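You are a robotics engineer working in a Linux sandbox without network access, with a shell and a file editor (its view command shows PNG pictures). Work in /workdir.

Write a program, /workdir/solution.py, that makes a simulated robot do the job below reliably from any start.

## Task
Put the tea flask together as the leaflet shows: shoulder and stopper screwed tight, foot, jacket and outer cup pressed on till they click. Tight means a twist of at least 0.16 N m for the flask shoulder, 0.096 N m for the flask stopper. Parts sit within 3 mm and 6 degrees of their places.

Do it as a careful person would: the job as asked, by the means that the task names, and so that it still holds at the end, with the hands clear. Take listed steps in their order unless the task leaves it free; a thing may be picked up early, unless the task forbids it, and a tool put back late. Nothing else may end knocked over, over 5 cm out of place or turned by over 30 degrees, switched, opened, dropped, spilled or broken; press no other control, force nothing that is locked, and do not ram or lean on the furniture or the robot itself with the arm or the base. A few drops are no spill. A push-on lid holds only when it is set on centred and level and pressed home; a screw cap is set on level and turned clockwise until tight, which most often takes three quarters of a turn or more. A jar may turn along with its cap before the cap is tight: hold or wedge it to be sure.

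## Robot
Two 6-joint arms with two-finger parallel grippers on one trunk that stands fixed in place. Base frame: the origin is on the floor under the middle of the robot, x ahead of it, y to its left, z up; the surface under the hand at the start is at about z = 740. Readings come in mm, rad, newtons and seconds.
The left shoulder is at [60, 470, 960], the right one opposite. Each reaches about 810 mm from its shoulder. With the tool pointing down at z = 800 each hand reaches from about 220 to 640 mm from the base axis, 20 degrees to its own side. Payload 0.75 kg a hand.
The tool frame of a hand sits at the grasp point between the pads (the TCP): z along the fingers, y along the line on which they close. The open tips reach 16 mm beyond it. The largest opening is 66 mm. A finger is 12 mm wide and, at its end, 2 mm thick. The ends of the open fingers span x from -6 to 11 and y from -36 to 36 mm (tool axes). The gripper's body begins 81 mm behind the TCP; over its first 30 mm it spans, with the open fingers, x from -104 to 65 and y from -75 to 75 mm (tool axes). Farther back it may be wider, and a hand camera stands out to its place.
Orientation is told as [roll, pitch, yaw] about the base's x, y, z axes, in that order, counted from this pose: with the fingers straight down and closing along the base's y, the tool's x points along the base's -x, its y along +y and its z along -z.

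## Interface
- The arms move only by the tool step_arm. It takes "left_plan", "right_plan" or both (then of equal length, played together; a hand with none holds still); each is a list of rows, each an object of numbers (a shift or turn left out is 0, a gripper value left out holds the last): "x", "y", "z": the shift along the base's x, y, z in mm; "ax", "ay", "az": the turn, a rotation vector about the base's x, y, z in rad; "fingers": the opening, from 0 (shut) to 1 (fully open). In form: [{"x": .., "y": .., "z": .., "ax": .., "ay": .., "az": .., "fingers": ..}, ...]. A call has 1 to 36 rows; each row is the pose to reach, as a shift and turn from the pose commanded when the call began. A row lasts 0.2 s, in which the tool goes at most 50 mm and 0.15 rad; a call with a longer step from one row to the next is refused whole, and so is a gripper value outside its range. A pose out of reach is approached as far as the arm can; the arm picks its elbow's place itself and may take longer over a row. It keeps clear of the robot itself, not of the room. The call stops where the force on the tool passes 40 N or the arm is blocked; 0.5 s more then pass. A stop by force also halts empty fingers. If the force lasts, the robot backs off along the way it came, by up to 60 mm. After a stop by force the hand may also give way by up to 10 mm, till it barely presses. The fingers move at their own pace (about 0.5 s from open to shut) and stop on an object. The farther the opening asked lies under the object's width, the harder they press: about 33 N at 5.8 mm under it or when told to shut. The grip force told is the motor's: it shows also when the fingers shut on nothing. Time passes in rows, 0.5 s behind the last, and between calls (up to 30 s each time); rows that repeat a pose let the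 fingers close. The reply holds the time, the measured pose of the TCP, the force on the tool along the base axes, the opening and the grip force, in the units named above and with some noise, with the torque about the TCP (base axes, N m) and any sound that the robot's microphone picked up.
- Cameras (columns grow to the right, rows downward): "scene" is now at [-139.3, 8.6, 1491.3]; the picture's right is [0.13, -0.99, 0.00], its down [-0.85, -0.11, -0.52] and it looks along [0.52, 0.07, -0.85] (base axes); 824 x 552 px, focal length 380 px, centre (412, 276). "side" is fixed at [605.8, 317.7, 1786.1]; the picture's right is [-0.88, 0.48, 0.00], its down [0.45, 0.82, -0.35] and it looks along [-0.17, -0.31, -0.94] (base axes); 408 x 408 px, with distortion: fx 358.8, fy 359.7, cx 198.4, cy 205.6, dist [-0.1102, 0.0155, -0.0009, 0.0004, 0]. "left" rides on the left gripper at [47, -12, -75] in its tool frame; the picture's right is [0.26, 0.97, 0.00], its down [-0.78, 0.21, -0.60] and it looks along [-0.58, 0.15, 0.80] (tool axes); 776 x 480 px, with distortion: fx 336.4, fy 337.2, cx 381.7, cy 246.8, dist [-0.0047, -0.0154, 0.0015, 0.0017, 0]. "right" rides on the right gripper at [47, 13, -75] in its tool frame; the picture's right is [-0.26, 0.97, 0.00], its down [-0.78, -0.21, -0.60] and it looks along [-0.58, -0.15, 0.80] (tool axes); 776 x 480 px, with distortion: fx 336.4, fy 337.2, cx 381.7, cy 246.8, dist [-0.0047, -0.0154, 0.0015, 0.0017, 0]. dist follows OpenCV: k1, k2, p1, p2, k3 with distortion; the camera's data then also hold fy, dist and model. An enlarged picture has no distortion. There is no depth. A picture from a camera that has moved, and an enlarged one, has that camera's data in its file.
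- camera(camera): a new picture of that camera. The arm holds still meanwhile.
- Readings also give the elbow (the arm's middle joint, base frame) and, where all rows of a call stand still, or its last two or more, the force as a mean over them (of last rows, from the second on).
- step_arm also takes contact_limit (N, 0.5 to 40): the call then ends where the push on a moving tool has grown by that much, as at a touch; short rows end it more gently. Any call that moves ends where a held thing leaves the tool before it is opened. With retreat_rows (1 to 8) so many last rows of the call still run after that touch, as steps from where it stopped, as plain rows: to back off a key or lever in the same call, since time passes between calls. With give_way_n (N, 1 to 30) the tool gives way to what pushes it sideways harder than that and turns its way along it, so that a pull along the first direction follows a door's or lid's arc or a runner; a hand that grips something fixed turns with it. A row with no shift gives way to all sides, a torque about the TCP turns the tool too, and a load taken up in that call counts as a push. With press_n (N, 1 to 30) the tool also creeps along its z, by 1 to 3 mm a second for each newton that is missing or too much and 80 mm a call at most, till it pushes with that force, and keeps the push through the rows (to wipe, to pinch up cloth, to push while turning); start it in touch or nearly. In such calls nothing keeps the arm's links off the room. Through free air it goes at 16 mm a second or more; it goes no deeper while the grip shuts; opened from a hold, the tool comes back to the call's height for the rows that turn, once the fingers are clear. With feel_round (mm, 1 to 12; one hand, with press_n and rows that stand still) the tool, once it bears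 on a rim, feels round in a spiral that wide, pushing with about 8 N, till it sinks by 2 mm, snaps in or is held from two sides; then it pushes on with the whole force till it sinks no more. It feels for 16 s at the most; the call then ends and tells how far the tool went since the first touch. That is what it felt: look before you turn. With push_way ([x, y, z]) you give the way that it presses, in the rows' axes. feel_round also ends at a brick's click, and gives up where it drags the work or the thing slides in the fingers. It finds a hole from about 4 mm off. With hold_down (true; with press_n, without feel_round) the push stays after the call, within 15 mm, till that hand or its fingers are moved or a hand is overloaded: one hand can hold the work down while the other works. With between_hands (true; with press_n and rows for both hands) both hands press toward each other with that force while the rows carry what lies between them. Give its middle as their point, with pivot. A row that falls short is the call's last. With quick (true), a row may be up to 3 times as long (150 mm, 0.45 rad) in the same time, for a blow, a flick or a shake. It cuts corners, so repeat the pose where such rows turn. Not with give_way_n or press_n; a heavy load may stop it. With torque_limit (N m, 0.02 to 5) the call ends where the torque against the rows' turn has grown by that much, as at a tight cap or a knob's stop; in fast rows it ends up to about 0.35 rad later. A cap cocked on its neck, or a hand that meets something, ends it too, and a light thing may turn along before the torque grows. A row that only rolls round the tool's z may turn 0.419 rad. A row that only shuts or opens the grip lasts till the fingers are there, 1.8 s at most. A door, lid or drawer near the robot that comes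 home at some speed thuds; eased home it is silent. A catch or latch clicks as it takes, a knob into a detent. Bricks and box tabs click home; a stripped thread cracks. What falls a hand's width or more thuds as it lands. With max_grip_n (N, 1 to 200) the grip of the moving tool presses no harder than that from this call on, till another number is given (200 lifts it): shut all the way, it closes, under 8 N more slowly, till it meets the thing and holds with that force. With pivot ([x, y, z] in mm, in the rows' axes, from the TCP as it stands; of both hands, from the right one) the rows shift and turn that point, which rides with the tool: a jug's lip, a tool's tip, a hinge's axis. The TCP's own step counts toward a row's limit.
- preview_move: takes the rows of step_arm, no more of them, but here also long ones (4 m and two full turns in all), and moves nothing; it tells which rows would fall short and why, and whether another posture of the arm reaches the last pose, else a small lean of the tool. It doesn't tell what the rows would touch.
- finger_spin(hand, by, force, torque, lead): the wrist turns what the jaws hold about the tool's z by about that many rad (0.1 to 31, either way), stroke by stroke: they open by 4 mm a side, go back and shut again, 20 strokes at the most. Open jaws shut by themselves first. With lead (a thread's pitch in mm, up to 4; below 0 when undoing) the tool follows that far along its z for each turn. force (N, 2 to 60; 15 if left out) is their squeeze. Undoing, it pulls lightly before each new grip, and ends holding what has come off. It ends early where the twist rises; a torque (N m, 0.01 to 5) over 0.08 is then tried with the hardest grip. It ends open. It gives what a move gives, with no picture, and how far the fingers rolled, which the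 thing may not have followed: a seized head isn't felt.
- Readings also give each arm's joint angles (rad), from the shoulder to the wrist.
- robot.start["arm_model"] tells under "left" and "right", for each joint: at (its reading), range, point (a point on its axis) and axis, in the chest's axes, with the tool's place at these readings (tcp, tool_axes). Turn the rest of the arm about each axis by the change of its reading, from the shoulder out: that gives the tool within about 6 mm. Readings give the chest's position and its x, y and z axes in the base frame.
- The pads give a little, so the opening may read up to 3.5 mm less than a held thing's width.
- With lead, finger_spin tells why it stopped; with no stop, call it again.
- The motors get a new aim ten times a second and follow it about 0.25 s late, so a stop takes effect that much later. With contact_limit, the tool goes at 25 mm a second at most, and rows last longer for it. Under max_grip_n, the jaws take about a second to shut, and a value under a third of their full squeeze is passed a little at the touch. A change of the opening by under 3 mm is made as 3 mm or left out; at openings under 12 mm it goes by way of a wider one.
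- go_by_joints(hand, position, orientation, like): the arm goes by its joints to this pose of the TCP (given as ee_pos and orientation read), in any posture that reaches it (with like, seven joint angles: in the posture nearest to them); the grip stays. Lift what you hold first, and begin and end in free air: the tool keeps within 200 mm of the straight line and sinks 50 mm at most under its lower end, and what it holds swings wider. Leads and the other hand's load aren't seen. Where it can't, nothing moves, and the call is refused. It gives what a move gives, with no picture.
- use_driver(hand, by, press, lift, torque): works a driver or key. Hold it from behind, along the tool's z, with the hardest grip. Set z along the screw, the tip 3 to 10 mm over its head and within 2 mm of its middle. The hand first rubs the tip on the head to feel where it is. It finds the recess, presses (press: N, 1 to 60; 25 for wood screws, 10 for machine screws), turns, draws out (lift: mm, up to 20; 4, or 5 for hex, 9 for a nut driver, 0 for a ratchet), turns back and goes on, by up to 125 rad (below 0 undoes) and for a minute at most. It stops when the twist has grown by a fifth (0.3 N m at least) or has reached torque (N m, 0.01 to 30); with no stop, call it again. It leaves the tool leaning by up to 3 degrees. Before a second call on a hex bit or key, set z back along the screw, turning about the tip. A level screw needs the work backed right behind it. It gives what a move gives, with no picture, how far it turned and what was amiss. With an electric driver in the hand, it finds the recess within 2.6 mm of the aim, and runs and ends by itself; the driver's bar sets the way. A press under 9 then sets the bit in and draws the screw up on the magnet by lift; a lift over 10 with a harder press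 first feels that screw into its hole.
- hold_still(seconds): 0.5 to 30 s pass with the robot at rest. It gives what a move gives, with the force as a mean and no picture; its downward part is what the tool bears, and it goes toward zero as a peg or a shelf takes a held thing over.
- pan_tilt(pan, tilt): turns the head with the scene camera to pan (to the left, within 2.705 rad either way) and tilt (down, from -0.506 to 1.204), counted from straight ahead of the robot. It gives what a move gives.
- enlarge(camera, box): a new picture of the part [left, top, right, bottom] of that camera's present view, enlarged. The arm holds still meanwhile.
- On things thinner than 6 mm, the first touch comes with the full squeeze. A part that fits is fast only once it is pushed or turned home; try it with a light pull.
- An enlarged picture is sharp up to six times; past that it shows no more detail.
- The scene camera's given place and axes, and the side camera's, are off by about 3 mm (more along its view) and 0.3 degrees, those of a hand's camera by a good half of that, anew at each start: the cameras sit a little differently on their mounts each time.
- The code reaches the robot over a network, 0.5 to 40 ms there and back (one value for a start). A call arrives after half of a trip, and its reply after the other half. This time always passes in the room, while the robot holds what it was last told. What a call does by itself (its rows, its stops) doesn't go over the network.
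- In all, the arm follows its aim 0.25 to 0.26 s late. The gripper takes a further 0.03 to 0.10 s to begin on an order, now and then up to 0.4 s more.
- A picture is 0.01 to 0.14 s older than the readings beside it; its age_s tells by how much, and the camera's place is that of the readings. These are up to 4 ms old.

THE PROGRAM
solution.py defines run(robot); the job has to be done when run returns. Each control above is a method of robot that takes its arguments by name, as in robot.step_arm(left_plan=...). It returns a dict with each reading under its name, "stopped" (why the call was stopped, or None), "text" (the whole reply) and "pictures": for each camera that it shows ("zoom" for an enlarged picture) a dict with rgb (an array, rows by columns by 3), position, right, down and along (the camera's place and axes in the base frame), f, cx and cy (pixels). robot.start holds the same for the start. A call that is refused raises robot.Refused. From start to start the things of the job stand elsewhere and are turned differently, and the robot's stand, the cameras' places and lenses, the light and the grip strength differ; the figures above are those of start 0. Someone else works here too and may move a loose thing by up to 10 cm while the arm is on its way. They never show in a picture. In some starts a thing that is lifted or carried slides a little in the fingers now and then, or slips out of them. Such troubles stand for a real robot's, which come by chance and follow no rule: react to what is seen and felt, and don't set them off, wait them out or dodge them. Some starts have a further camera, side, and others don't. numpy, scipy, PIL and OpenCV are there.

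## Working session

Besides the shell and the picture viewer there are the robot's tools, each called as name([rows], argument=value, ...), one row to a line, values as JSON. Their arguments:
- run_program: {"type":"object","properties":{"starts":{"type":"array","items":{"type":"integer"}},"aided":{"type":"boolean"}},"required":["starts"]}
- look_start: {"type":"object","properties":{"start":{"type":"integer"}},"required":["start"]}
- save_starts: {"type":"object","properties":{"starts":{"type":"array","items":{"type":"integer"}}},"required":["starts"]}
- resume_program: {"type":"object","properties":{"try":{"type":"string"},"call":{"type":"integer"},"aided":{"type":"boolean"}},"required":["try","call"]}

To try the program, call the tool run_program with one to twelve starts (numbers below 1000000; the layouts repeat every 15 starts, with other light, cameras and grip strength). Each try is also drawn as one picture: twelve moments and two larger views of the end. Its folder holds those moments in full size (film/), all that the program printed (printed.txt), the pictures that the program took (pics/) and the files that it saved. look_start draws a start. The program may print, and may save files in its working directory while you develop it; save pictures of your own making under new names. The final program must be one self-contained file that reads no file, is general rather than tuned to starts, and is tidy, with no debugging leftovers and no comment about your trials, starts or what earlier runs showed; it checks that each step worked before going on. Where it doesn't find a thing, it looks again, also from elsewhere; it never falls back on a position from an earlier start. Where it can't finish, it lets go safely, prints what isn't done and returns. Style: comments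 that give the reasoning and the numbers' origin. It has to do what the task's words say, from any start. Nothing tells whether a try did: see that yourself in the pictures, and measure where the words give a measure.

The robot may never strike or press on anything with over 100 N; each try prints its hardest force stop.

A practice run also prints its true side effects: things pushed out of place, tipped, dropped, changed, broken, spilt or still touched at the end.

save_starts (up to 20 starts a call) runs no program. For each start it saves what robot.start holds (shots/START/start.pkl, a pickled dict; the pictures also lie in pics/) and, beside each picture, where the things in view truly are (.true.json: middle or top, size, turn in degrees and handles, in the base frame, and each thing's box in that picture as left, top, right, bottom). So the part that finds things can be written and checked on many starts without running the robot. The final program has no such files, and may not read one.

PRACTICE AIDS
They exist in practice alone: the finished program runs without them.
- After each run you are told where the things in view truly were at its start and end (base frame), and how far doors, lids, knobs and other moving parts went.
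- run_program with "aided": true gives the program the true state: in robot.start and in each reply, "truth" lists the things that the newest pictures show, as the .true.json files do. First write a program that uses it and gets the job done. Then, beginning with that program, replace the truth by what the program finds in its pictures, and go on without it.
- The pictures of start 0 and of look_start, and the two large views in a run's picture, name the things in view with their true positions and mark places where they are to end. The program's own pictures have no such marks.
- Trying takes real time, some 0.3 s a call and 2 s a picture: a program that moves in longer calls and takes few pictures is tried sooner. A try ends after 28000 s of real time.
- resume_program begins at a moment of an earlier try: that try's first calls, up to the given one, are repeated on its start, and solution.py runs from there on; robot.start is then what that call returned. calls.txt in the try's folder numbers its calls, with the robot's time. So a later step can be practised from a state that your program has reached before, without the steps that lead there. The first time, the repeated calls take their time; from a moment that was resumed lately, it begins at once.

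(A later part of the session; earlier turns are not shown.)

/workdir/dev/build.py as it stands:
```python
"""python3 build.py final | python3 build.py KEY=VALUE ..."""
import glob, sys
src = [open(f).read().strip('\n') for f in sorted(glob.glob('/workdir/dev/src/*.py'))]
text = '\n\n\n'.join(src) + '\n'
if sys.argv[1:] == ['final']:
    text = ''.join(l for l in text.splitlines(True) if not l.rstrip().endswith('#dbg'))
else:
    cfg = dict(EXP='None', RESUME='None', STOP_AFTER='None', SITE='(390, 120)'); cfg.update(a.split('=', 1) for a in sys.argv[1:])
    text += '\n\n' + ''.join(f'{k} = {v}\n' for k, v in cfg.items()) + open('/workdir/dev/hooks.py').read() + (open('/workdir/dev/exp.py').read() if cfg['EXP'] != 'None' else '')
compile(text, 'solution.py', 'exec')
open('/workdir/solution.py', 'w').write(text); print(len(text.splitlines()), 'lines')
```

run_program(starts=[125,126,127,128,129,130,131,132,133,134,135,136])

```text
start 125: the program ran to its end; ended at 1737 s after 1004 calls; force stops 0; side effects: none; picture: runs/039_start125/film.png
truly, at the start (base frame, mm): flask boot middle [657.0, 200.0, 746.0], turned 126.0 degrees; liner cushion middle [458.0, 180.0, 752.0], turned -11.0 degrees; steel liner middle [603.0, 309.0, 764.0], turned -95.0 degrees; carry loop middle [562.0, 64.0, 748.0], turned 62.0 degrees; neck gasket middle [539.0, -143.0, 745.0], turned -57.0 degrees; tea strainer middle [566.0, 180.0, 767.0], turned -178.0 degrees; inner cup middle [424.0, -81.0, 764.0], turned -59.0 degrees; flask foot middle [384.0, 354.0, 755.0], turned 3.0 degrees; flask jacket middle [389.0, 643.0, 772.0], turned 140.0 degrees; flask shoulder middle [389.0, 94.0, 767.0], turned 142.0 degrees; flask stopper middle [675.0, 69.0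, 753.0], turned 153.0 degrees; outer cup middle [297.0, 507.0, 766.0], turned 18.0 degrees; liner block middle [610.0, 390.0, 752.0], turned -90.0 degrees
truly, at the end (base frame, mm): flask boot middle [353.0, 116.0, 746.0], turned 101.0 degrees; liner cushion middle [353.0, 116.0, 772.0], turned 67.0 degrees; steel liner middle [353.0, 116.0, 855.0], turned 46.0 degrees; carry loop middle [366.0, 123.0, 890.0], turned 30.0 degrees; tea strainer middle [353.0, 116.0, 922.0], turned -102.0 degrees; inner cup middle [354.0, 116.0, 958.0], turned 49.0 degrees; flask foot middle [353.0, 116.0, 759.0], turned 64.0 degrees; flask jacket middle [353.0, 116.0, 839.0], turned 104.0 degrees; flask shoulder middle [353.0, 116.0, 933.0], turned 52.0 degrees; flask stopper middle [353.0, 116.0, 964.0], turned 49.0 degrees; outer cup middle [353.0, 116.0, 961.0], turned 49.0 degrees
The flask is together.

start 126: the program ran to its end; ended at 2326 s after 1281 calls; force stops 0; side effects: none; picture: runs/039_start126/film.png
truly, at the start (base frame, mm): flask boot middle [514.0, 187.0, 746.0], turned -145.0 degrees; liner cushion middle [349.0, 252.0, 752.0], turned -89.0 degrees; steel liner middle [671.0, 197.0, 764.0], turned -104.0 degrees; carry loop middle [305.0, 26.0, 748.0], turned -95.0 degrees; neck gasket middle [449.0, 41.0, 745.0], turned -153.0 degrees; tea strainer middle [506.0, -122.0, 767.0], turned 14.0 degrees; inner cup middle [538.0, -22.0, 764.0], turned 52.0 degrees; flask foot middle [718.0, 329.0, 755.0], turned -145.0 degrees; flask jacket middle [484.0, 449.0, 772.0], turned -10.0 degrees; flask shoulder middle [363.0, -233.0, 767.0], turned -116.0 degrees; flask stopper middle [633.0, 121.0, 753.0], turned 0.0 degrees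; outer cup middle [372.0, 136.0, 766.0], turned -133.0 degrees; liner block middle [610.0, 340.0, 752.0], turned -90.0 degrees; flask leaflet middle [733.0, -135.0, 873.0], turned -91.0 degrees
truly, at the end (base frame, mm): flask boot middle [389.0, 156.0, 746.0], turned -153.0 degrees; liner cushion middle [390.0, 156.0, 772.0], turned -17.0 degrees; steel liner middle [389.0, 157.0, 855.0], turned -72.0 degrees; carry loop middle [375.0, 164.0, 890.0], turned 150.0 degrees; neck gasket middle [389.0, 157.0, 925.0], turned 46.0 degrees; tea strainer middle [390.0, 156.0, 922.0], turned 116.0 degrees; inner cup middle [389.0, 156.0, 958.0], turned 160.0 degrees; flask foot middle [389.0, 156.0, 759.0], turned -100.0 degrees; flask jacket middle [389.0, 156.0, 839.0], turned 107.0 degrees; flask shoulder middle [389.0, 156.0, 933.0], turned 170.0 degrees; flask stopper middle [389.0, 156.0, 964.0], turned -104.0 degrees; outer cup middle [389.0, 156.0, 961.0], turned -47.0 degrees
cushion: the cushion is not where it was
liner: the left arm did not get there: stopped in row 9 (left hand): the held thing left the tool; the commanded pose is now the measured one
gasket: the left arm did not get there: stopped in row 18 (left hand): the held thing left the tool; the commanded pose is now the measured one
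The flask is together.

start 127: the program ran to its end; ended at 1889 s after 1062 calls; force stops 0; side effects: none; picture: runs/039_start127/film.png
truly, at the start (base frame, mm): flask boot middle [261.0, 274.0, 746.0], turned 25.0 degrees; liner cushion middle [626.0, 110.0, 752.0], turned -178.0 degrees; steel liner middle [538.0, 321.0, 764.0], turned 175.0 degrees; carry loop middle [595.0, -94.0, 748.0], turned 172.0 degrees; neck gasket middle [415.0, 303.0, 745.0], turned -55.0 degrees; tea strainer middle [382.0, 118.0, 767.0], turned -122.0 degrees; inner cup middle [312.0, -147.0, 764.0], turned 7.0 degrees; flask foot middle [480.0, 127.0, 755.0], turned 167.0 degrees; flask jacket middle [628.0, 568.0, 772.0], turned 18.0 degrees; flask shoulder middle [452.0, -101.0, 767.0], turned -5.0 degrees; flask stopper middle [635.0, -241.0, 753.0], turned -128.0 degrees; outer cup middle [508.0, 428.0, 766.0], turned -137.0 degrees; liner block middle [610.0, 340.0, 752.0], turned -90.0 degrees
truly, at the end (base frame, mm): flask boot middle [351.0, 148.0, 746.0], turned 21.0 degrees; liner cushion middle [352.0, 148.0, 772.0], turned -102.0 degrees; steel liner middle [352.0, 148.0, 855.0], turned -2.0 degrees; carry loop middle [336.0, 153.0, 890.0], turned 164.0 degrees; neck gasket middle [351.0, 149.0, 925.0], turned 7.0 degrees; tea strainer middle [352.0, 149.0, 922.0], turned -30.0 degrees; inner cup middle [351.0, 149.0, 958.0], turned 117.0 degrees; flask foot middle [351.0, 148.0, 759.0], turned -117.0 degrees; flask jacket middle [351.0, 148.0, 839.0], turned 119.0 degrees; flask shoulder middle [351.0, 148.0, 933.0], turned -65.0 degrees; flask stopper middle [351.0, 148.0, 964.0], turned -173.0 degrees; outer cup middle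 [351.0, 148.0, 961.0], turned -91.0 degrees
The flask is together.

start 128: the program ran to its end; ended at 1723 s after 989 calls; force stops 0; side effects: none; picture: runs/039_start128/film.png
truly, at the start (base frame, mm): flask boot middle [562.0, 227.0, 746.0], turned 114.0 degrees; liner cushion middle [513.0, 642.0, 752.0], turned -8.0 degrees; steel liner middle [477.0, 497.0, 764.0], turned -123.0 degrees; carry loop middle [499.0, -112.0, 748.0], turned -117.0 degrees; neck gasket middle [431.0, 285.0, 745.0], turned 0.0 degrees; tea strainer middle [426.0, 153.0, 767.0], turned -14.0 degrees; inner cup middle [364.0, 178.0, 764.0], turned -84.0 degrees; flask foot middle [693.0, 362.0, 755.0], turned 92.0 degrees; flask jacket middle [729.0, 545.0, 772.0], turned 120.0 degrees; flask shoulder middle [502.0, 28.0, 767.0], turned -90.0 degrees; flask stopper middle [481.0, 367.0, 753.0], turned -65.0 degrees; outer cup middle [570.0, 347.0, 766.0], turned -140.0 degrees; liner block middle [610.0, 440.0, 752.0], turned -90.0 degrees
truly, at the end (base frame, mm): flask boot middle [321.0, 90.0, 746.0], turned 85.0 degrees; liner cushion middle [322.0, 90.0, 772.0], turned 4.0 degrees; steel liner middle [322.0, 90.0, 855.0], turned 13.0 degrees; carry loop middle [309.0, 98.0, 890.0], turned 147.0 degrees; neck gasket middle [321.0, 90.0, 925.0], turned 61.0 degrees; tea strainer middle [322.0, 90.0, 922.0], turned 30.0 degrees; inner cup middle [322.0, 89.0, 958.0], turned -2.0 degrees; flask foot middle [321.0, 90.0, 759.0], turned 134.0 degrees; flask jacket middle [321.0, 90.0, 839.0], turned -160.0 degrees; flask shoulder middle [321.0, 90.0, 933.0], turned 177.0 degrees; flask stopper middle [321.0, 90.0, 964.0], turned 175.0 degrees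; outer cup middle [321.0, 90.0, 961.0], turned -80.0 degrees; liner block middle [610.0, 440.0, 752.0], turned -90.0 degrees
jacket: the jacket is not where it was
The flask is together.

start 129: the program ran to its end; ended at 2047 s after 1101 calls; force stops 0; side effects: none; picture: runs/039_start129/film.png
truly, at the start (base frame, mm): flask boot middle [369.0, 376.0, 746.0], turned 127.0 degrees; liner cushion middle [471.0, -68.0, 752.0], turned 111.0 degrees; steel liner middle [523.0, 33.0, 764.0], turned 132.0 degrees; carry loop middle [575.0, -171.0, 748.0], turned 8.0 degrees; neck gasket middle [409.0, -224.0, 745.0], turned -97.0 degrees; tea strainer middle [348.0, 65.0, 767.0], turned -154.0 degrees; inner cup middle [573.0, -295.0, 764.0], turned 19.0 degrees; flask foot middle [614.0, 145.0, 755.0], turned -130.0 degrees; flask jacket middle [691.0, 494.0, 772.0], turned -132.0 degrees; flask shoulder middle [346.0, -62.0, 767.0], turned 56.0 degrees; flask stopper middle [648.0, -347.0, 753.0], turned -172.0 degrees; outer cup middle [512.0, 429.0, 766.0], turned -173.0 degrees; liner block middle [610.0, 290.0, 752.0], turned -90.0 degrees
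truly, at the end (base frame, mm): flask boot middle [392.0, 176.0, 746.0], turned 103.0 degrees; liner cushion middle [393.0, 176.0, 772.0], turned 168.0 degrees; steel liner middle [393.0, 177.0, 855.0], turned 11.0 degrees; carry loop middle [383.0, 188.0, 890.0], turned 132.0 degrees; neck gasket middle [392.0, 178.0, 925.0], turned 10.0 degrees; tea strainer middle [393.0, 176.0, 922.0], turned -47.0 degrees; inner cup middle [393.0, 176.0, 958.0], turned 94.0 degrees; flask foot middle [392.0, 176.0, 759.0], turned -54.0 degrees; flask jacket middle [392.0, 176.0, 839.0], turned 131.0 degrees; flask shoulder middle [392.0, 176.0, 933.0], turned -78.0 degrees; flask stopper middle [392.0, 176.0, 964.0], turned 142.0 degrees; outer cup middle [392.0, 176.0, 961.0], turned -128.0 degrees
The flask is together.

start 130: the program ran to its end; ended at 1989 s after 1079 calls; force stops 0; side effects: none; picture: runs/039_start130/film.png
truly, at the start (base frame, mm): flask boot middle [440.0, 186.0, 746.0], turned -119.0 degrees; liner cushion middle [516.0, 545.0, 752.0], turned -125.0 degrees; steel liner middle [464.0, 382.0, 764.0], turned -98.0 degrees; carry loop middle [634.0, 148.0, 748.0], turned 25.0 degrees; neck gasket middle [425.0, -106.0, 745.0], turned 76.0 degrees; tea strainer middle [555.0, 328.0, 767.0], turned 129.0 degrees; inner cup middle [463.0, -28.0, 764.0], turned -130.0 degrees; flask foot middle [402.0, 492.0, 755.0], turned -123.0 degrees; flask jacket middle [745.0, 434.0, 772.0], turned 89.0 degrees; flask shoulder middle [632.0, -189.0, 767.0], turned -47.0 degrees; flask stopper middle [605.0, -2.0, 753.0], turned -168.0 degrees; outer cup middle [397.0, 646.0, 766.0], turned 69.0 degrees; liner block middle [610.0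, 440.0, 752.0], turned -90.0 degrees
truly, at the end (base frame, mm): flask boot middle [380.0, 142.0, 746.0], turned -112.0 degrees; liner cushion middle [380.0, 142.0, 772.0], turned -82.0 degrees; steel liner middle [379.0, 142.0, 855.0], turned 59.0 degrees; carry loop middle [388.0, 155.0, 890.0], turned 59.0 degrees; neck gasket middle [379.0, 142.0, 925.0], turned -147.0 degrees; tea strainer middle [379.0, 142.0, 922.0], turned -166.0 degrees; inner cup middle [379.0, 142.0, 958.0], turned -15.0 degrees; flask foot middle [380.0, 142.0, 759.0], turned -81.0 degrees; flask jacket middle [380.0, 142.0, 839.0], turned 95.0 degrees; flask shoulder middle [380.0, 142.0, 933.0], turned -103.0 degrees; flask stopper middle [380.0, 142.0, 964.0], turned -150.0 degrees; outer cup middle [380.0, 142.0, 961.0], turned 84.0 degrees; liner block middle [610.0, 440.0, 752.0], turned -90.0 degrees
shoulder: the left arm did not get there: out of reach
stopper: the left arm did not get there: out of reach
The flask is together.

start 131: the program ran to its end; ended at 1849 s after 1073 calls; force stops 0; side effects: none; picture: runs/039_start131/film.png
truly, at the start (base frame, mm): flask boot middle [464.0, 192.0, 746.0], turned 0.0 degrees; liner cushion middle [468.0, 302.0, 752.0], turned 2.0 degrees; steel liner middle [285.0, 379.0, 764.0], turned 27.0 degrees; carry loop middle [623.0, -208.0, 748.0], turned -75.0 degrees; neck gasket middle [389.0, -38.0, 745.0], turned -117.0 degrees; tea strainer middle [677.0, 119.0, 767.0], turned -156.0 degrees; inner cup middle [496.0, -164.0, 764.0], turned 48.0 degrees; flask foot middle [631.0, 18.0, 755.0], turned -131.0 degrees; flask jacket middle [434.0, 399.0, 772.0], turned 15.0 degrees; flask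 shoulder middle [560.0, 149.0, 767.0], turned 102.0 degrees; flask stopper middle [466.0, -32.0, 753.0], turned 128.0 degrees; outer cup middle [392.0, 106.0, 766.0], turned 70.0 degrees; liner block middle [610.0, 240.0, 752.0], turned -90.0 degrees
truly, at the end (base frame, mm): flask boot middle [377.0, 132.0, 746.0], turned -13.0 degrees; liner cushion middle [378.0, 131.0, 772.0], turned 62.0 degrees; steel liner middle [378.0, 132.0, 855.0], turned 30.0 degrees; carry loop middle [364.0, 140.0, 890.0], turned 147.0 degrees; neck gasket middle [377.0, 132.0, 925.0], turned -27.0 degrees; tea strainer middle [378.0, 132.0, 922.0], turned -81.0 degrees; inner cup middle [377.0, 132.0, 958.0], turned 168.0 degrees; flask foot middle [377.0, 132.0, 759.0], turned -146.0 degrees; flask jacket middle [377.0, 132.0, 839.0], turned 118.0 degrees; flask shoulder middle [377.0, 132.0, 933.0], turned -6.0 degrees; flask stopper middle [377.0, 132.0, 964.0], turned 67.0 degrees; outer cup middle [377.0, 132.0, 961.0], turned 160.0 degrees
gasket: the gasket is not where it was
The flask is together.

start 132: the program ran to its end; ended at 1887 s after 1049 calls; force stops 0; side effects: none; picture: runs/039_start132/film.png
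truly, at the start (base frame, mm): flask boot middle [607.0, 221.0, 746.0], turned -88.0 degrees; liner cushion middle [380.0, 414.0, 752.0], turned 147.0 degrees; steel liner middle [547.0, 209.0, 763.0], turned -11.0 degrees; carry loop middle [517.0, -235.0, 748.0], turned 7.0 degrees; neck gasket middle [560.0, 95.0, 745.0], turned 36.0 degrees; tea strainer middle [338.0, 145.0, 767.0], turned 39.0 degrees; inner cup middle [446.0, -48.0, 764.0], turned -172.0 degrees; flask foot middle [479.0, 437.0, 755.0], turned 132.0 degrees; flask jacket middle [461.0, 294.0, 772.0], turned 178.0 degrees; flask shoulder middle [403.0, -173.0, 767.0], turned -26.0 degrees; flask stopper middle [599.0, -152.0, 753.0], turned -94.0 degrees; outer cup middle [650.0, 457.0, 766.0], turned -93.0 degrees
truly, at the end (base frame, mm): flask boot middle [381.0, 126.0, 746.0], turned -116.0 degrees; liner cushion middle [382.0, 125.0, 772.0], turned -175.0 degrees; steel liner middle [382.0, 126.0, 855.0], turned 67.0 degrees; carry loop middle [392.0, 136.0, 890.0], turned 42.0 degrees; neck gasket middle [381.0, 126.0, 925.0], turned 106.0 degrees; tea strainer middle [382.0, 125.0, 922.0], turned 125.0 degrees; inner cup middle [381.0, 125.0, 958.0], turned -69.0 degrees; flask foot middle [381.0, 126.0, 759.0], turned 126.0 degrees; flask jacket middle [381.0, 126.0, 839.0], turned 77.0 degrees; flask shoulder middle [381.0, 126.0, 933.0], turned -107.0 degrees; flask stopper middle [381.0, 126.0, 964.0], turned -127.0 degrees; outer cup middle [381.0, 126.0, 961.0], turned -48.0 degrees
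The flask is together.

start 133: the program ran to its end; ended at 2158 s after 1252 calls; force stops 0; side effects: none; picture: runs/039_start133/film.png
truly, at the start (base frame, mm): flask boot middle [508.0, 278.0, 746.0], turned -114.0 degrees; liner cushion middle [723.0, 401.0, 752.0], turned 52.0 degrees; steel liner middle [395.0, 320.0, 764.0], turned 67.0 degrees; carry loop middle [580.0, -39.0, 748.0], turned -57.0 degrees; neck gasket middle [581.0, -153.0, 745.0], turned 134.0 degrees; tea strainer middle [574.0, 111.0, 767.0], turned 17.0 degrees; inner cup middle [471.0, -76.0, 764.0], turned -11.0 degrees; flask foot middle [624.0, 200.0, 755.0], turned -53.0 degrees; flask jacket middle [401.0, 407.0, 772.0], turned -34.0 degrees; flask shoulder middle [359.0, 170.0, 767.0], turned -167.0 degrees; flask stopper middle [453.0, 109.0, 753.0], turned -29.0 degrees; outer cup middle [468.0, 578.0, 766.0], turned 47.0 degrees; liner block middle [610.0, 390.0, 752.0], turned -90.0 degrees
truly, at the end (base frame, mm): flask boot middle [393.0, 142.0, 746.0], turned -136.0 degrees; liner cushion middle [392.0, 141.0, 772.0], turned 50.0 degrees; steel liner middle [392.0, 142.0, 855.0], turned 28.0 degrees; carry loop middle [403.0, 152.0, 890.0], turned 44.0 degrees; neck gasket middle [392.0, 142.0, 925.0], turned 153.0 degrees; tea strainer middle [392.0, 142.0, 922.0], turned 88.0 degrees; inner cup middle [393.0, 142.0, 958.0], turned 95.0 degrees; flask foot middle [393.0, 142.0, 759.0], turned 6.0 degrees; flask jacket middle [393.0, 142.0, 839.0], turned 119.0 degrees; flask shoulder middle [393.0, 142.0, 933.0], turned 90.0 degrees; flask stopper middle [393.0, 142.0, 964.0], turned -120.0 degrees; outer cup middle [393.0,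 142.0, 961.0], turned 77.0 degrees
cushion: the hand does not get round the cushion
cushion: the hand does not get round the cushion
The flask is together.

start 134: the program ran to its end; ended at 2176 s after 1168 calls; force stops 0; side effects: none; picture: runs/039_start134/film.png
truly, at the start (base frame, mm): flask boot middle [360.0, 167.0, 746.0], turned -61.0 degrees; liner cushion middle [475.0, 289.0, 752.0], turned 12.0 degrees; steel liner middle [362.0, 474.0, 764.0], turned 20.0 degrees; carry loop middle [391.0, -27.0, 748.0], turned 25.0 degrees; neck gasket middle [453.0, 175.0, 745.0], turned 7.0 degrees; tea strainer middle [536.0, -45.0, 767.0], turned -171.0 degrees; inner cup middle [371.0, -158.0, 764.0], turned -104.0 degrees; flask foot middle [527.0, 66.0, 755.0], turned -133.0 degrees; flask jacket middle [715.0, 205.0, 772.0], turned 78.0 degrees; flask shoulder middle [594.0, 230.0, 767.0], turned 104.0 degrees; flask stopper middle [526.0, -266.0, 753.0], turned -20.0 degrees; outer cup middle [337.0, 273.0, 766.0], turned 72.0 degrees; flask leaflet middle [740.0, -167.0, 873.0], turned -98.0 degrees
truly, at the end (base frame, mm): flask boot middle [347.0, 112.0, 746.0], turned -71.0 degrees; liner cushion middle [348.0, 112.0, 772.0], turned 67.0 degrees; steel liner middle [348.0, 113.0, 855.0], turned 4.0 degrees; carry loop middle [361.0, 118.0, 890.0], turned 23.0 degrees; neck gasket middle [348.0, 113.0, 925.0], turned -30.0 degrees; tea strainer middle [348.0, 113.0, 922.0], turned -85.0 degrees; inner cup middle [348.0, 113.0, 958.0], turned -13.0 degrees; flask foot middle [347.0, 112.0, 759.0], turned -62.0 degrees; flask jacket middle [347.0, 112.0, 839.0], turned 106.0 degrees; flask shoulder middle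 [347.0, 112.0, 933.0], turned -19.0 degrees; flask stopper middle [347.0, 112.0, 964.0], turned -127.0 degrees; outer cup middle [347.0, 112.0, 961.0], turned 146.0 degrees
The flask is together.

start 135: the program ran to its end; ended at 2072 s after 1147 calls; force stops 0; side effects: none; picture: runs/039_start135/film.png
truly, at the start (base frame, mm): flask boot middle [537.0, 70.0, 746.0], turned 22.0 degrees; liner cushion middle [631.0, 151.0, 752.0], turned -52.0 degrees; steel liner middle [375.0, 269.0, 764.0], turned -146.0 degrees; carry loop middle [457.0, -291.0, 748.0], turned 63.0 degrees; neck gasket middle [393.0, -18.0, 745.0], turned 147.0 degrees; tea strainer middle [522.0, -10.0, 767.0], turned -5.0 degrees; inner cup middle [449.0, -174.0, 764.0], turned 50.0 degrees; flask foot middle [537.0, 203.0, 755.0], turned -169.0 degrees; flask jacket middle [277.0, 268.0, 772.0], turned 101.0 degrees; flask shoulder middle [291.0, -50.0, 767.0], turned 9.0 degrees; flask stopper middle [609.0, -89.0, 753.0], turned -34.0 degrees; outer cup middle [377.0, 471.0, 766.0], turned -74.0 degrees; liner block middle [610.0, 290.0, 752.0], turned -90.0 degrees
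truly, at the end (base frame, mm): flask boot middle [332.0, 91.0, 746.0], turned -36.0 degrees; liner cushion middle [332.0, 91.0, 772.0], turned 7.0 degrees; steel liner middle [332.0, 91.0, 855.0], turned -43.0 degrees; carry loop middle [345.0, 99.0, 890.0], turned 32.0 degrees; neck gasket middle [331.0, 92.0, 925.0], turned -152.0 degrees; tea strainer middle [332.0, 92.0, 922.0], turned 115.0 degrees; inner cup middle [333.0, 92.0, 958.0], turned 155.0 degrees; flask foot middle [332.0, 91.0, 759.0], turned -93.0 degrees; flask jacket middle [332.0, 91.0, 839.0], turned 107.0 degrees; flask shoulder middle [332.0, 91.0, 933.0], turned -65.0 degrees; flask stopper middle [332.0, 91.0, 964.0], turned -63.0 degrees; outer cup middle [332.0, 91.0, 961.0], turned -30.0 degrees
cushion: the cushion is not where it was
liner: the left arm did not get there: out of reach
The flask is together.

start 136: the program ran to its end; ended at 1829 s after 1005 calls; force stops 0; side effects: none; picture: runs/039_start136/film.png
truly, at the start (base frame, mm): flask boot middle [431.0, 326.0, 746.0], turned -146.0 degrees; liner cushion middle [536.0, 318.0, 752.0], turned 84.0 degrees; steel liner middle [442.0, 207.0, 764.0], turned -98.0 degrees; carry loop middle [319.0, -87.0, 748.0], turned 83.0 degrees; neck gasket middle [619.0, -286.0, 745.0], turned -13.0 degrees; tea strainer middle [513.0, -22.0, 767.0], turned 165.0 degrees; inner cup middle [582.0, 92.0, 764.0], turned 84.0 degrees; flask foot middle [314.0, 475.0, 755.0], turned 27.0 degrees; flask jacket middle [747.0, 315.0, 772.0], turned 88.0 degrees; flask shoulder middle [445.0, 82.0, 767.0], turned -46.0 degrees; flask stopper middle [494.0, -180.0, 753.0], turned 24.0 degrees; outer cup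 middle [567.0, 532.0, 766.0], turned -168.0 degrees; liner block middle [610.0, 340.0, 752.0], turned -90.0 degrees
truly, at the end (base frame, mm): flask boot middle [351.0, 88.0, 746.0], turned -177.0 degrees; liner cushion middle [351.0, 87.0, 772.0], turned 128.0 degrees; steel liner middle [351.0, 88.0, 855.0], turned 19.0 degrees; carry loop middle [338.0, 95.0, 890.0], turned 150.0 degrees; neck gasket middle [351.0, 88.0, 925.0], turned 125.0 degrees; tea strainer middle [351.0, 88.0, 922.0], turned -88.0 degrees; inner cup middle [351.0, 88.0, 958.0], turned 160.0 degrees; flask foot middle [351.0, 88.0, 759.0], turned 73.0 degrees; flask jacket middle [351.0, 88.0, 839.0], turned 114.0 degrees; flask shoulder middle [351.0, 88.0, 933.0], turned -137.0 degrees; flask stopper middle [351.0, 88.0, 964.0], turned -94.0 degrees; outer cup middle [351.0, 88.0, 961.0], turned -138.0 degrees
The flask is together.
```

```bash
cd /workdir/runs/039_start125 && ls | head; ls pics | wc -l; head -c 600 calls.txt; echo; tail -n 40 calls.txt | cut -c1-220 | head -20; cp /workdir/solution.py /workdir/dev/bak/solution_039.py
```

```text
calls.txt
film
film.png
pics
printed.txt
solution.py
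524
1 2.0 s go_by_joints
2 3.7 s step_arm
3 5.8 s go_by_joints
4 7.5 s step_arm
5 7.5 s camera
6 7.5 s camera
7 7.5 s camera
8 8.6 s pan_tilt
9 10.1 s hold_still
10 10.1 s camera
11 10.2 s enlarge
12 10.2 s enlarge
13 10.3 s enlarge
14 10.3 s enlarge
15 10.4 s enlarge
16 10.4 s enlarge
17 10.4 s enlarge
18 10.5 s enlarge
19 39.7 s enlarge
20 44.8 s step_arm
21 47.4 s step_arm
22 49.1 s step_arm
23 49.1 s enlarge
24 51.5 s step_arm
25 51.6 s enlarge
26 54.9 s step_arm
27 54.9 s enlarge
28 58.4 s step_arm
29 60.5 s step_arm
30 60.5 s enlarge
31 66.0 s step_arm
32 68.0 s step_arm
33 69.3 s step_arm
3
965 1671.6 s step_arm
966 1673.0 s step_arm
967 1674.3 s step_arm
968 1674.3 s enlarge
969 1674.3 s enlarge
970 1679.0 s step_arm
971 1680.3 s step_arm
972 1681.6 s step_arm
973 1682.9 s step_arm
974 1684.2 s step_arm
975 1685.5 s step_arm
976 1686.8 s step_arm
977 1688.1 s step_arm
978 1689.4 s step_arm
979 1690.7 s step_arm
980 1692.0 s step_arm
981 1693.3 s step_arm
982 1694.7 s step_arm
983 1696.2 s step_arm
984 1696.2 s enlarge
```

View /workdir/runs/039_start125/film.png

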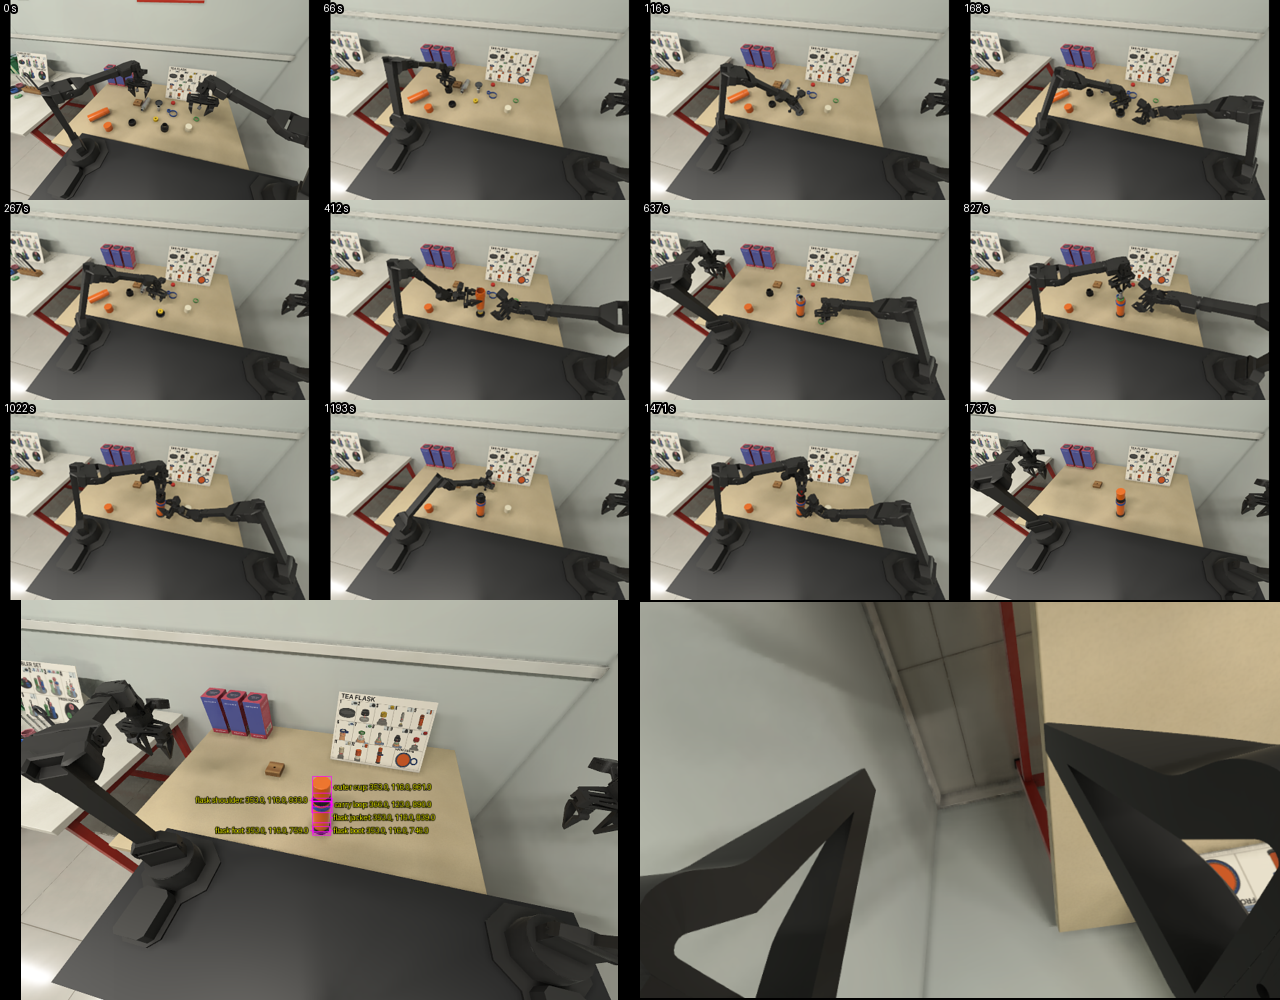

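```bash
cd /workdir/dev && python3 build.py && df -h /workdir | tail -1 && cat src/40_arm.py
```

```text
2447 lines
/dev/vda        252G   23G   59G  28% /
# -------------------------------------------------------------------- arms

# Link lengths and the crank in the upper arm, fitted to the joint and pose readings.
UPPER_ARM, FOREARM, WRIST, CRANK = 305.9, 300.0, 199.7, 0.1965
# The joints' ranges less a margin; the elbow also keeps away from being straight. The shoulder's
# end has no margin, because it bounds the reach.
LOWEST = np.array([-2.9, -1.7, 0.42, -2.9, -1.72, -2.93])
HIGHEST = np.array([2.9, 1.218, 2.9, 2.9, 2.08, 2.93])
# N mm per rad, from pushing on the table.
STIFFNESS = np.array([255, 255, 255, 120, 120, 120]) * 1000.0
# How far the joints' readings and the scene camera are mostly off, by the hands' cameras.
JOINT_ERRORS, CAMERA_ERROR = np.array([0.45, 0.45, 0.45, 2.2, 1.4, 1.6]) * DEG, 4.5
DOWN = np.diag([-1.0, 1.0, -1.0])
OPEN = 66.0
TIP = np.array([4.0, 0.0, 15.0])


def spin(axis, angles):
    return turn(np.multiply.outer(angles, axis))


def difference(A, B):
    """The shift and the turn that take pose A to pose B."""
    return np.r_[B[:3, 3] - A[:3, 3], turn_vector(B[:3, :3] @ A[:3, :3].T)]


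def eased(count):
    """Shares of a way, from 0 to 1, for a move that starts and ends slowly."""
    return (1 - np.cos(np.linspace(0, np.pi, int(count) + 2))) / 2


class Arm:
    """One arm. The rows it sends are worked out joint by joint, because each joint stops short
    of its order by a lag that depends on the way it last moved.

    read    the joint angles as read          offset  what the cameras show them to be off by
    order   the joint angles last ordered     aim     the true angles which that was to give
    held    the part in the fingers           grip    that part's pose in the tool frame
    """

    def __init__(self, robot, name):
        self.robot, self.name = robot, name
        left = name == 'left'
        self.shoulder = np.array([60.0, 470.0 if left else -470.0, 960.0])
        self.signs = np.array([-1, 1, 1, -1, 1, -1]) if left else np.ones(6)
        self.offset, self.errors, self.held, self.grip, self.heard = np.zeros(6), [], None, None, ''
        self.side, self.extra_lag = np.ones(6, int), np.zeros((2, 6))
        self.note(robot.start)
        self.order, self.aim = self.read, self.q

    # ---- kinematics

    def links(self, q):
        """The elbow, the wrist and the tool's axes, for one posture or many."""
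        q = np.asarray(q).T
        swing = spin(Z, q[0])
        elbow = self.shoulder + UPPER_ARM * (swing @ spin(Y, q[1] + CRANK))[..., 2]
        fore = swing @ spin(Y, q[1] + q[2])
        return elbow, elbow + FOREARM * fore[..., 2], fore @ spin(Z, q[3]) @ spin(Y, q[4]) @ spin(Z, q[5])

    def tool(self, q):
        _, wrist, R = self.links(q)
        return pose(wrist + WRIST * R[:, 2], R)

    def jacobian(self, q):
        elbow, wrist, R = self.links(q)
        across, fore = level(q[0] + np.pi / 2), unit(wrist - elbow)
        axes = np.array([Z, across, across, fore, turn(q[3] * fore) @ across, R[:, 2]])
        points = np.array([self.shoulder, self.shoulder, elbow, wrist, wrist, wrist])
        return np.c_[np.cross(axes, wrist + WRIST * R[:, 2] - points), axes].T

    def posture(self, T):
        """Joint angles for a pose, with the forearm rolled least; None if out of reach."""
        reach = T[:3, 3] - WRIST * T[:3, 2] - self.shoulder
        span = norm(reach)
        if not 50 < span < UPPER_ARM + FOREARM:
            return None
        slope = np.arctan2(norm(reach[:2]), reach[2])
        upper = slope - np.arccos((UPPER_ARM ** 2 + span ** 2 - FOREARM ** 2) / (2 * UPPER_ARM * span))
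        fore = slope + np.arccos((FOREARM ** 2 + span ** 2 - UPPER_ARM ** 2) / (2 * FOREARM * span))
        M = (spin(Z, bearing(reach)) @ spin(Y, fore)).T @ T[:3, :3]
        s = 1 if M[0, 2] > 0 else -1
        q = np.array([bearing(reach), upper - CRANK, fore - upper + CRANK, np.arctan2(s * M[1, 2], s * M[0, 2]),
                      s * np.arccos(np.clip(M[2, 2], -1, 1)), np.arctan2(s * M[2, 1], -s * M[2, 0])])
        return q if ((q > LOWEST) & (q < HIGHEST)).all() else None

    def slack(self, q):
        """How much farther the arm could stretch."""
        reach = self.links(q)[1] - self.shoulder
        out, up = norm(reach[..., :2], axis=-1), reach[..., 2]
        slope = np.minimum(np.arctan2(out, up), HIGHEST[1] + CRANK)
        return FOREARM - np.hypot(out - UPPER_ARM * np.sin(slope), up - UPPER_ARM * np.cos(slope))

    def solve(self, T, near, free_yaw=False, damping=6.0):
        """Joint angles near the given ones that put the tool at T. The damping keeps a straight
        wrist from whirling; so does leaving the turn about the vertical free, where it is."""
        weights, q = np.array([1, 1, 1, 150, 150, 15 if free_yaw else 150]), near
        for _ in range(4):
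            J = np.r_[self.jacobian(q) * weights[:, None], damping * np.eye(6)]
            q = q + np.linalg.lstsq(J, np.r_[difference(self.tool(q), T) * weights, damping * (near - q)], None)[0]
        return q

    # ---- state

    @property
    def q(self):
        return self.read + self.offset

    @property
    def T(self):
        return self.tool(self.q)

    def note(self, reply):
        name = self.name
        angles = Rotation.from_euler('xyz', reply[name + '_orientation'])
        self.read_pose = pose(reply[name + '_ee_pos'], angles.as_matrix() @ DOWN)
        self.read = self.solve(self.read_pose, self.signs * np.delete(reply[name + '_joint angles'], 2), damping=50)
        self.force = np.array(reply.get(name + '_mean force', reply[name + '_ft_force']))
        self.moment = np.array(reply[name + '_moment'])
        self.opening = reply[name + '_opening']
        self.heard += reply['text']
        if self.held:
            self.held.T = self.T @ self.grip

    def learn(self, T):
        """Takes T as the tool's true pose."""
        change = self.solve(T, self.q, damping=20) - self.q
        self.offset, self.aim = self.offset + change, self.aim + change

    def causes(self, q, point):
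        """How each cause of error, at its usual size, shifts and turns the tool at that point:
        the six joints' readings, and the place of the scene camera."""
        J = self.jacobian(q)
        J[:3] += np.cross(J[3:].T, point - self.tool(q)[:3, 3]).T
        return np.c_[J * JOINT_ERRORS, CAMERA_ERROR * np.eye(6, 3)]

    def remember(self, point):
        """Notes what the tool is off by at the point where a camera has measured it. The parts
        are round, so they tell least about the turn round the vertical."""
        move = self.T @ inv(self.tool(self.read))
        error = np.r_[carried(move, point) - point, turn_vector(move[:3, :3])]
        self.errors.append(np.c_[self.causes(self.read, point), error] / np.c_[[1.5, 1.5, 1.5, DEG, DEG, 3 * DEG]])

    def expect(self, q):
        """Sets the offsets for a new posture from the causes that best explain all errors so far.
        An error that does not fit, as when a part was not where it was thought, counts for less."""
        errors, T = np.reshape(self.errors, (-1, 6, 10)), self.tool(q)
        weights = np.ones(len(errors))
        for _ in range(4):
            rows = np.r_[np.eye(9, 10), (errors * weights[:, None, None]).reshape(-1, 10)]
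            sizes = np.linalg.lstsq(rows[:, :9], rows[:, 9], None)[0]
            weights = 1 / np.hypot(1, norm(errors @ np.r_[sizes, -1], axis=1) / 4)
        error = self.causes(q, T[:3, 3]) @ sizes
        change = self.solve(pose(T[:3, 3] + error[:3], turn(error[3:]) @ T[:3, :3]), q, damping=40) - q - self.offset
        self.offset, self.aim = self.offset + change, self.aim + change

    def lag(self, q):
        """Reading less order at rest, for the side each joint last moved to. Measured by moving
        to and fro; the shoulder's friction grows with the load on it."""
        _, wrist, R = self.links(q)
        lever = norm((wrist + WRIST / 2 * R[:, 2] - self.shoulder)[:2])
        rising = np.array([-0.17, 0.17, 0.05, -0.1, -0.13, -0.05])
        falling = np.array([0.13, 0.55 + 0.0042 * lever, 0.85, 0.13, 0.33, 0.3])
        return np.where(self.side, rising, falling) * DEG + self.extra_lag[self.side, np.arange(6)]

    # ---- moves

    def send(self, orders, fingers=None, **options):
        """Plays joint orders as rows, split to keep within a row's 50 mm and 0.15 rad."""
        poses, last = [], self.order
        for order in np.array(orders):
            order[1] = min(order[1], HIGHEST[1])
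            step = difference(self.tool(last), self.tool(order))
            count = int(max(norm(step[:3]) / 42, norm(step[3:]) / 0.125, np.abs(order - last).max() / 0.14)) + 1
            poses += list(np.linspace(last, order, count + 1)[1:])
            last = order
        poses += [last] * 2
        while poses:
            count = 36 if np.abs(np.array(poses[:36]) - self.order).sum(1).max() < 2.8 else 18
            batch, poses = poses[:count], poses[count:]
            rows = [dict(zip(('x', 'y', 'z', 'ax', 'ay', 'az'), difference(self.tool(self.order), self.tool(order)).tolist()))
                    for order in batch]
            if fingers is not None:
                rows[0]['fingers'] = float(np.clip(fingers / OPEN, 0, 1))
            reply = self.robot.step_arm(**{self.name + '_plan': rows}, **options)
            self.note(reply)
            self.order = batch[-1]
            # Rows count from the commanded pose, which a stop or a row that falls short changes.
            astray = 'out of reach' in reply['text'] or norm((self.tool(self.order) - self.read_pose)[:3, 3]) > 60
            if reply['stopped'] or astray:
                self.order, self.aim = self.read, self.q
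                if self.held and 'left the tool' in (reply['stopped'] or ''):
                    self.held.T, self.held.fallen, self.held = None, True, None
                raise Trouble(f"the {self.name} arm did not get there: {reply['stopped'] or 'out of reach'}")

    def follow(self, path, touching=False):
        """Goes through the postures, the first being the present aim. Where the hand may be
        touching something, the place at which it ends up says nothing of the lag."""
        path = np.asarray(path)
        was = self.side, self.q  #dbg
        moving, steps, orders = np.ptp(path, axis=0) > 0.03 * DEG, np.diff(path, axis=0), []
        for q, step in zip(path, np.r_[steps[:1], steps]):
            self.side = np.where(moving & (step != 0), step > 0, self.side).astype(int)
            orders.append(q - self.offset - self.lag(q))
        self.send(orders)
        self.aim = path[-1]
        trace(self, was, path, touching)  #dbg
        if not touching:
            slot = self.side, np.arange(6)
            self.extra_lag[slot] = np.clip(self.extra_lag[slot] + 0.3 * (self.q - self.aim), -DEG, DEG)
            self.aim = self.q

    def swing(self, postures):
        """Joint-space moves through the postures."""
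        path = [self.aim]
        for q in postures:
            travel = max(np.abs(q - path[-1]).max() / 0.085, norm(difference(self.tool(path[-1]), self.tool(q))[:3]) / 25)
            shares = np.tile(eased(travel + 1)[1:, None], 6)
            # Rows cannot tell the two rolls of a straight wrist apart, so these wait while it is straight.
            bend = np.abs(path[-1][4] + shares[:, 4] * (q[4] - path[-1][4]))
            rolled = np.cumsum(np.diff(shares[:, 0], prepend=0) * (bend / 0.2).clip(0.1, 1) ** 2)
            shares[:, 3] = shares[:, 5] = rolled / rolled[-1]
            path += list(path[-1] + shares * (q - path[-1]))
        self.follow(path)

    def slide(self, T, touching=False, pace=8.0, free_yaw=False):
        """A straight move of about pace mm a row."""
        start, path = self.tool(self.aim), [self.aim]
        way = difference(start, T)
        for share in eased(max(norm(way[:3]), 150 * norm(way[3:])) / pace)[1:]:
            path.append(self.solve(pose(start[:3, 3] + share * way[:3], turn(share * way[3:]) @ start[:3, :3]),
                                   path[-1], free_yaw))
        self.follow(path, touching)

    def home_in(self, T, point, tolerances, free_yaw=False):
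        """A move ends about 1 mm off, by chance. This one is made again till the readings put
        that point of the tool within the tolerances, along the base axes, of its place."""
        for _ in range(5):
            self.slide(T, free_yaw=free_yaw)
            if norm((carried(self.T, point) - carried(T, point)) / tolerances) < 1:
                break

    def bear(self, T, push):
        """Stays at T and pushes straight down with about that many N: each joint is ordered on
        by as much as winds its spring up to the torque for that force."""
        self.aim = self.solve(T, self.aim, free_yaw=True)
        order = self.aim - self.offset - self.lag(self.aim) - push * self.jacobian(self.aim)[2] / STIFFNESS
        self.send(np.linspace(self.order, order, 4)[1:])

    def fingers(self, opening, squeeze=200):
        self.send([self.order] * 4, opening, max_grip_n=squeeze)

    def settle(self, q):
        """Orders a posture outright, in free air, so that the order is known again."""
        self.side, self.extra_lag = (q > self.q).astype(int), np.zeros((2, 6))
        self.order = q - self.offset - self.lag(q)
        T = self.tool(self.order)
        self.note(self.robot.go_by_joints(
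            hand=self.name, position=T[:3, 3].tolist(), like=np.insert(self.signs * self.order, 2, 0).tolist(),
            orientation=Rotation.from_matrix(T[:3, :3] @ DOWN).as_euler('xyz').tolist()))
        self.aim = self.q
```

run_program(starts=[130,133,135], aided=true)

```text
start 130: the program ran to its end; ended at 1892 s after 1049 calls; force stops 0; side effects: none; picture: runs/040_start130/film.png
truly, at the start (base frame, mm): flask boot middle [440.0, 186.0, 746.0], turned -119.0 degrees; liner cushion middle [516.0, 545.0, 752.0], turned -125.0 degrees; steel liner middle [464.0, 382.0, 764.0], turned -98.0 degrees; carry loop middle [634.0, 148.0, 748.0], turned 25.0 degrees; neck gasket middle [425.0, -106.0, 745.0], turned 76.0 degrees; tea strainer middle [555.0, 328.0, 767.0], turned 129.0 degrees; inner cup middle [463.0, -28.0, 764.0], turned -130.0 degrees; flask foot middle [402.0, 492.0, 755.0], turned -123.0 degrees; flask jacket middle [745.0, 434.0, 772.0], turned 89.0 degrees; flask shoulder middle [632.0, -189.0, 767.0], turned -47.0 degrees; flask stopper middle [605.0, -2.0, 753.0], turned -168.0 degrees; outer cup middle [397.0, 646.0, 766.0], turned 69.0 degrees; liner block middle [610.0, 440.0, 752.0], turned -90.0 degrees
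truly, at the end (base frame, mm): flask boot middle [383.0, 142.0, 746.0], turned -125.0 degrees; liner cushion middle [383.0, 142.0, 772.0], turned -93.0 degrees; steel liner middle [383.0, 142.0, 855.0], turned 14.0 degrees; carry loop middle [395.0, 149.0, 890.0], turned 29.0 degrees; neck gasket middle [382.0, 142.0, 925.0], turned -167.0 degrees; tea strainer middle [383.0, 142.0, 922.0], turned -164.0 degrees; inner cup middle [384.0, 142.0, 958.0], turned -68.0 degrees; flask foot middle [383.0, 142.0, 759.0], turned -89.0 degrees; flask jacket middle [383.0, 142.0, 839.0], turned 94.0 degrees; flask shoulder middle [383.0, 142.0, 933.0], turned -102.0 degrees; flask stopper middle [383.0, 142.0, 964.0], turned -151.0 degrees; outer cup middle [383.0, 142.0, 961.0], turned 83.0 degrees; liner block middle [610.0, 440.0, 752.0], turned -90.0 degrees
The flask is together.

start 133: the program ran to its end; ended at 2242 s after 1275 calls; force stops 0; side effects: none; picture: runs/040_start133/film.png
truly, at the start (base frame, mm): flask boot middle [508.0, 278.0, 746.0], turned -114.0 degrees; liner cushion middle [723.0, 401.0, 752.0], turned 52.0 degrees; steel liner middle [395.0, 320.0, 764.0], turned 67.0 degrees; carry loop middle [580.0, -39.0, 748.0], turned -57.0 degrees; neck gasket middle [581.0, -153.0, 745.0], turned 134.0 degrees; tea strainer middle [574.0, 111.0, 767.0], turned 17.0 degrees; inner cup middle [471.0, -76.0, 764.0], turned -11.0 degrees; flask foot middle [624.0, 200.0, 755.0], turned -53.0 degrees; flask jacket middle [401.0, 407.0, 772.0], turned -34.0 degrees; flask shoulder middle [359.0, 170.0, 767.0], turned -167.0 degrees; flask stopper middle [453.0, 109.0, 753.0], turned -29.0 degrees; outer cup middle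 [468.0, 578.0, 766.0], turned 47.0 degrees; liner block middle [610.0, 390.0, 752.0], turned -90.0 degrees
truly, at the end (base frame, mm): flask boot middle [396.0, 141.0, 746.0], turned -139.0 degrees; liner cushion middle [396.0, 141.0, 772.0], turned 49.0 degrees; steel liner middle [396.0, 142.0, 855.0], turned 21.0 degrees; carry loop middle [409.0, 147.0, 890.0], turned 25.0 degrees; neck gasket middle [395.0, 142.0, 925.0], turned 147.0 degrees; tea strainer middle [396.0, 141.0, 922.0], turned 81.0 degrees; inner cup middle [396.0, 141.0, 958.0], turned 94.0 degrees; flask foot middle [396.0, 141.0, 759.0], turned 4.0 degrees; flask jacket middle [396.0, 141.0, 839.0], turned 101.0 degrees; flask shoulder middle [396.0, 141.0, 933.0], turned 87.0 degrees; flask stopper middle [396.0, 141.0, 964.0], turned -122.0 degrees; outer cup middle [396.0, 141.0, 961.0], turned 77.0 degrees
cushion: the left arm did not get there: stopped in row 1 (left hand): the held thing left the tool; the commanded pose is now the measured one
cushion: the hand does not get round the cushion
The flask is together.

start 135: the program ran to its end; ended at 2378 s after 1302 calls; force stops 0; side effects: none; picture: runs/040_start135/film.png
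truly, at the start (base frame, mm): flask boot middle [537.0, 70.0, 746.0], turned 22.0 degrees; liner cushion middle [631.0, 151.0, 752.0], turned -52.0 degrees; steel liner middle [375.0, 269.0, 764.0], turned -146.0 degrees; carry loop middle [457.0, -291.0, 748.0], turned 63.0 degrees; neck gasket middle [393.0, -18.0, 745.0], turned 147.0 degrees; tea strainer middle [522.0, -10.0, 767.0], turned -5.0 degrees; inner cup middle [449.0, -174.0, 764.0], turned 50.0 degrees; flask foot middle [537.0, 203.0, 755.0], turned -169.0 degrees; flask jacket middle [277.0, 268.0, 772.0], turned 101.0 degrees; flask shoulder middle [291.0, -50.0, 767.0], turned 9.0 degrees; flask stopper middle [609.0, -89.0, 753.0], turned -34.0 degrees; outer cup middle [377.0, 471.0, 766.0], turned -74.0 degrees; liner block middle [610.0, 290.0, 752.0], turned -90.0 degrees
truly, at the end (base frame, mm): flask boot middle [328.0, 89.0, 746.0], turned -33.0 degrees; liner cushion middle [328.0, 89.0, 772.0], turned 23.0 degrees; steel liner middle [328.0, 89.0, 855.0], turned -43.0 degrees; carry loop middle [342.0, 83.0, 890.0], turned -22.0 degrees; neck gasket middle [327.0, 89.0, 925.0], turned -159.0 degrees; tea strainer middle [328.0, 89.0, 922.0], turned 52.0 degrees; inner cup middle [328.0, 89.0, 958.0], turned 155.0 degrees; flask foot middle [328.0, 89.0, 759.0], turned -92.0 degrees; flask jacket middle [328.0, 89.0, 839.0], turned 107.0 degrees; flask shoulder middle [328.0, 89.0, 933.0], turned -66.0 degrees; flask stopper middle [328.0, 89.0, 964.0], turned -64.0 degrees; outer cup middle [328.0, 89.0, 961.0], turned -30.0 degrees
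gasket: the gasket does not sit as it should
strainer: the strainer is not where it was
The flask is together.
```

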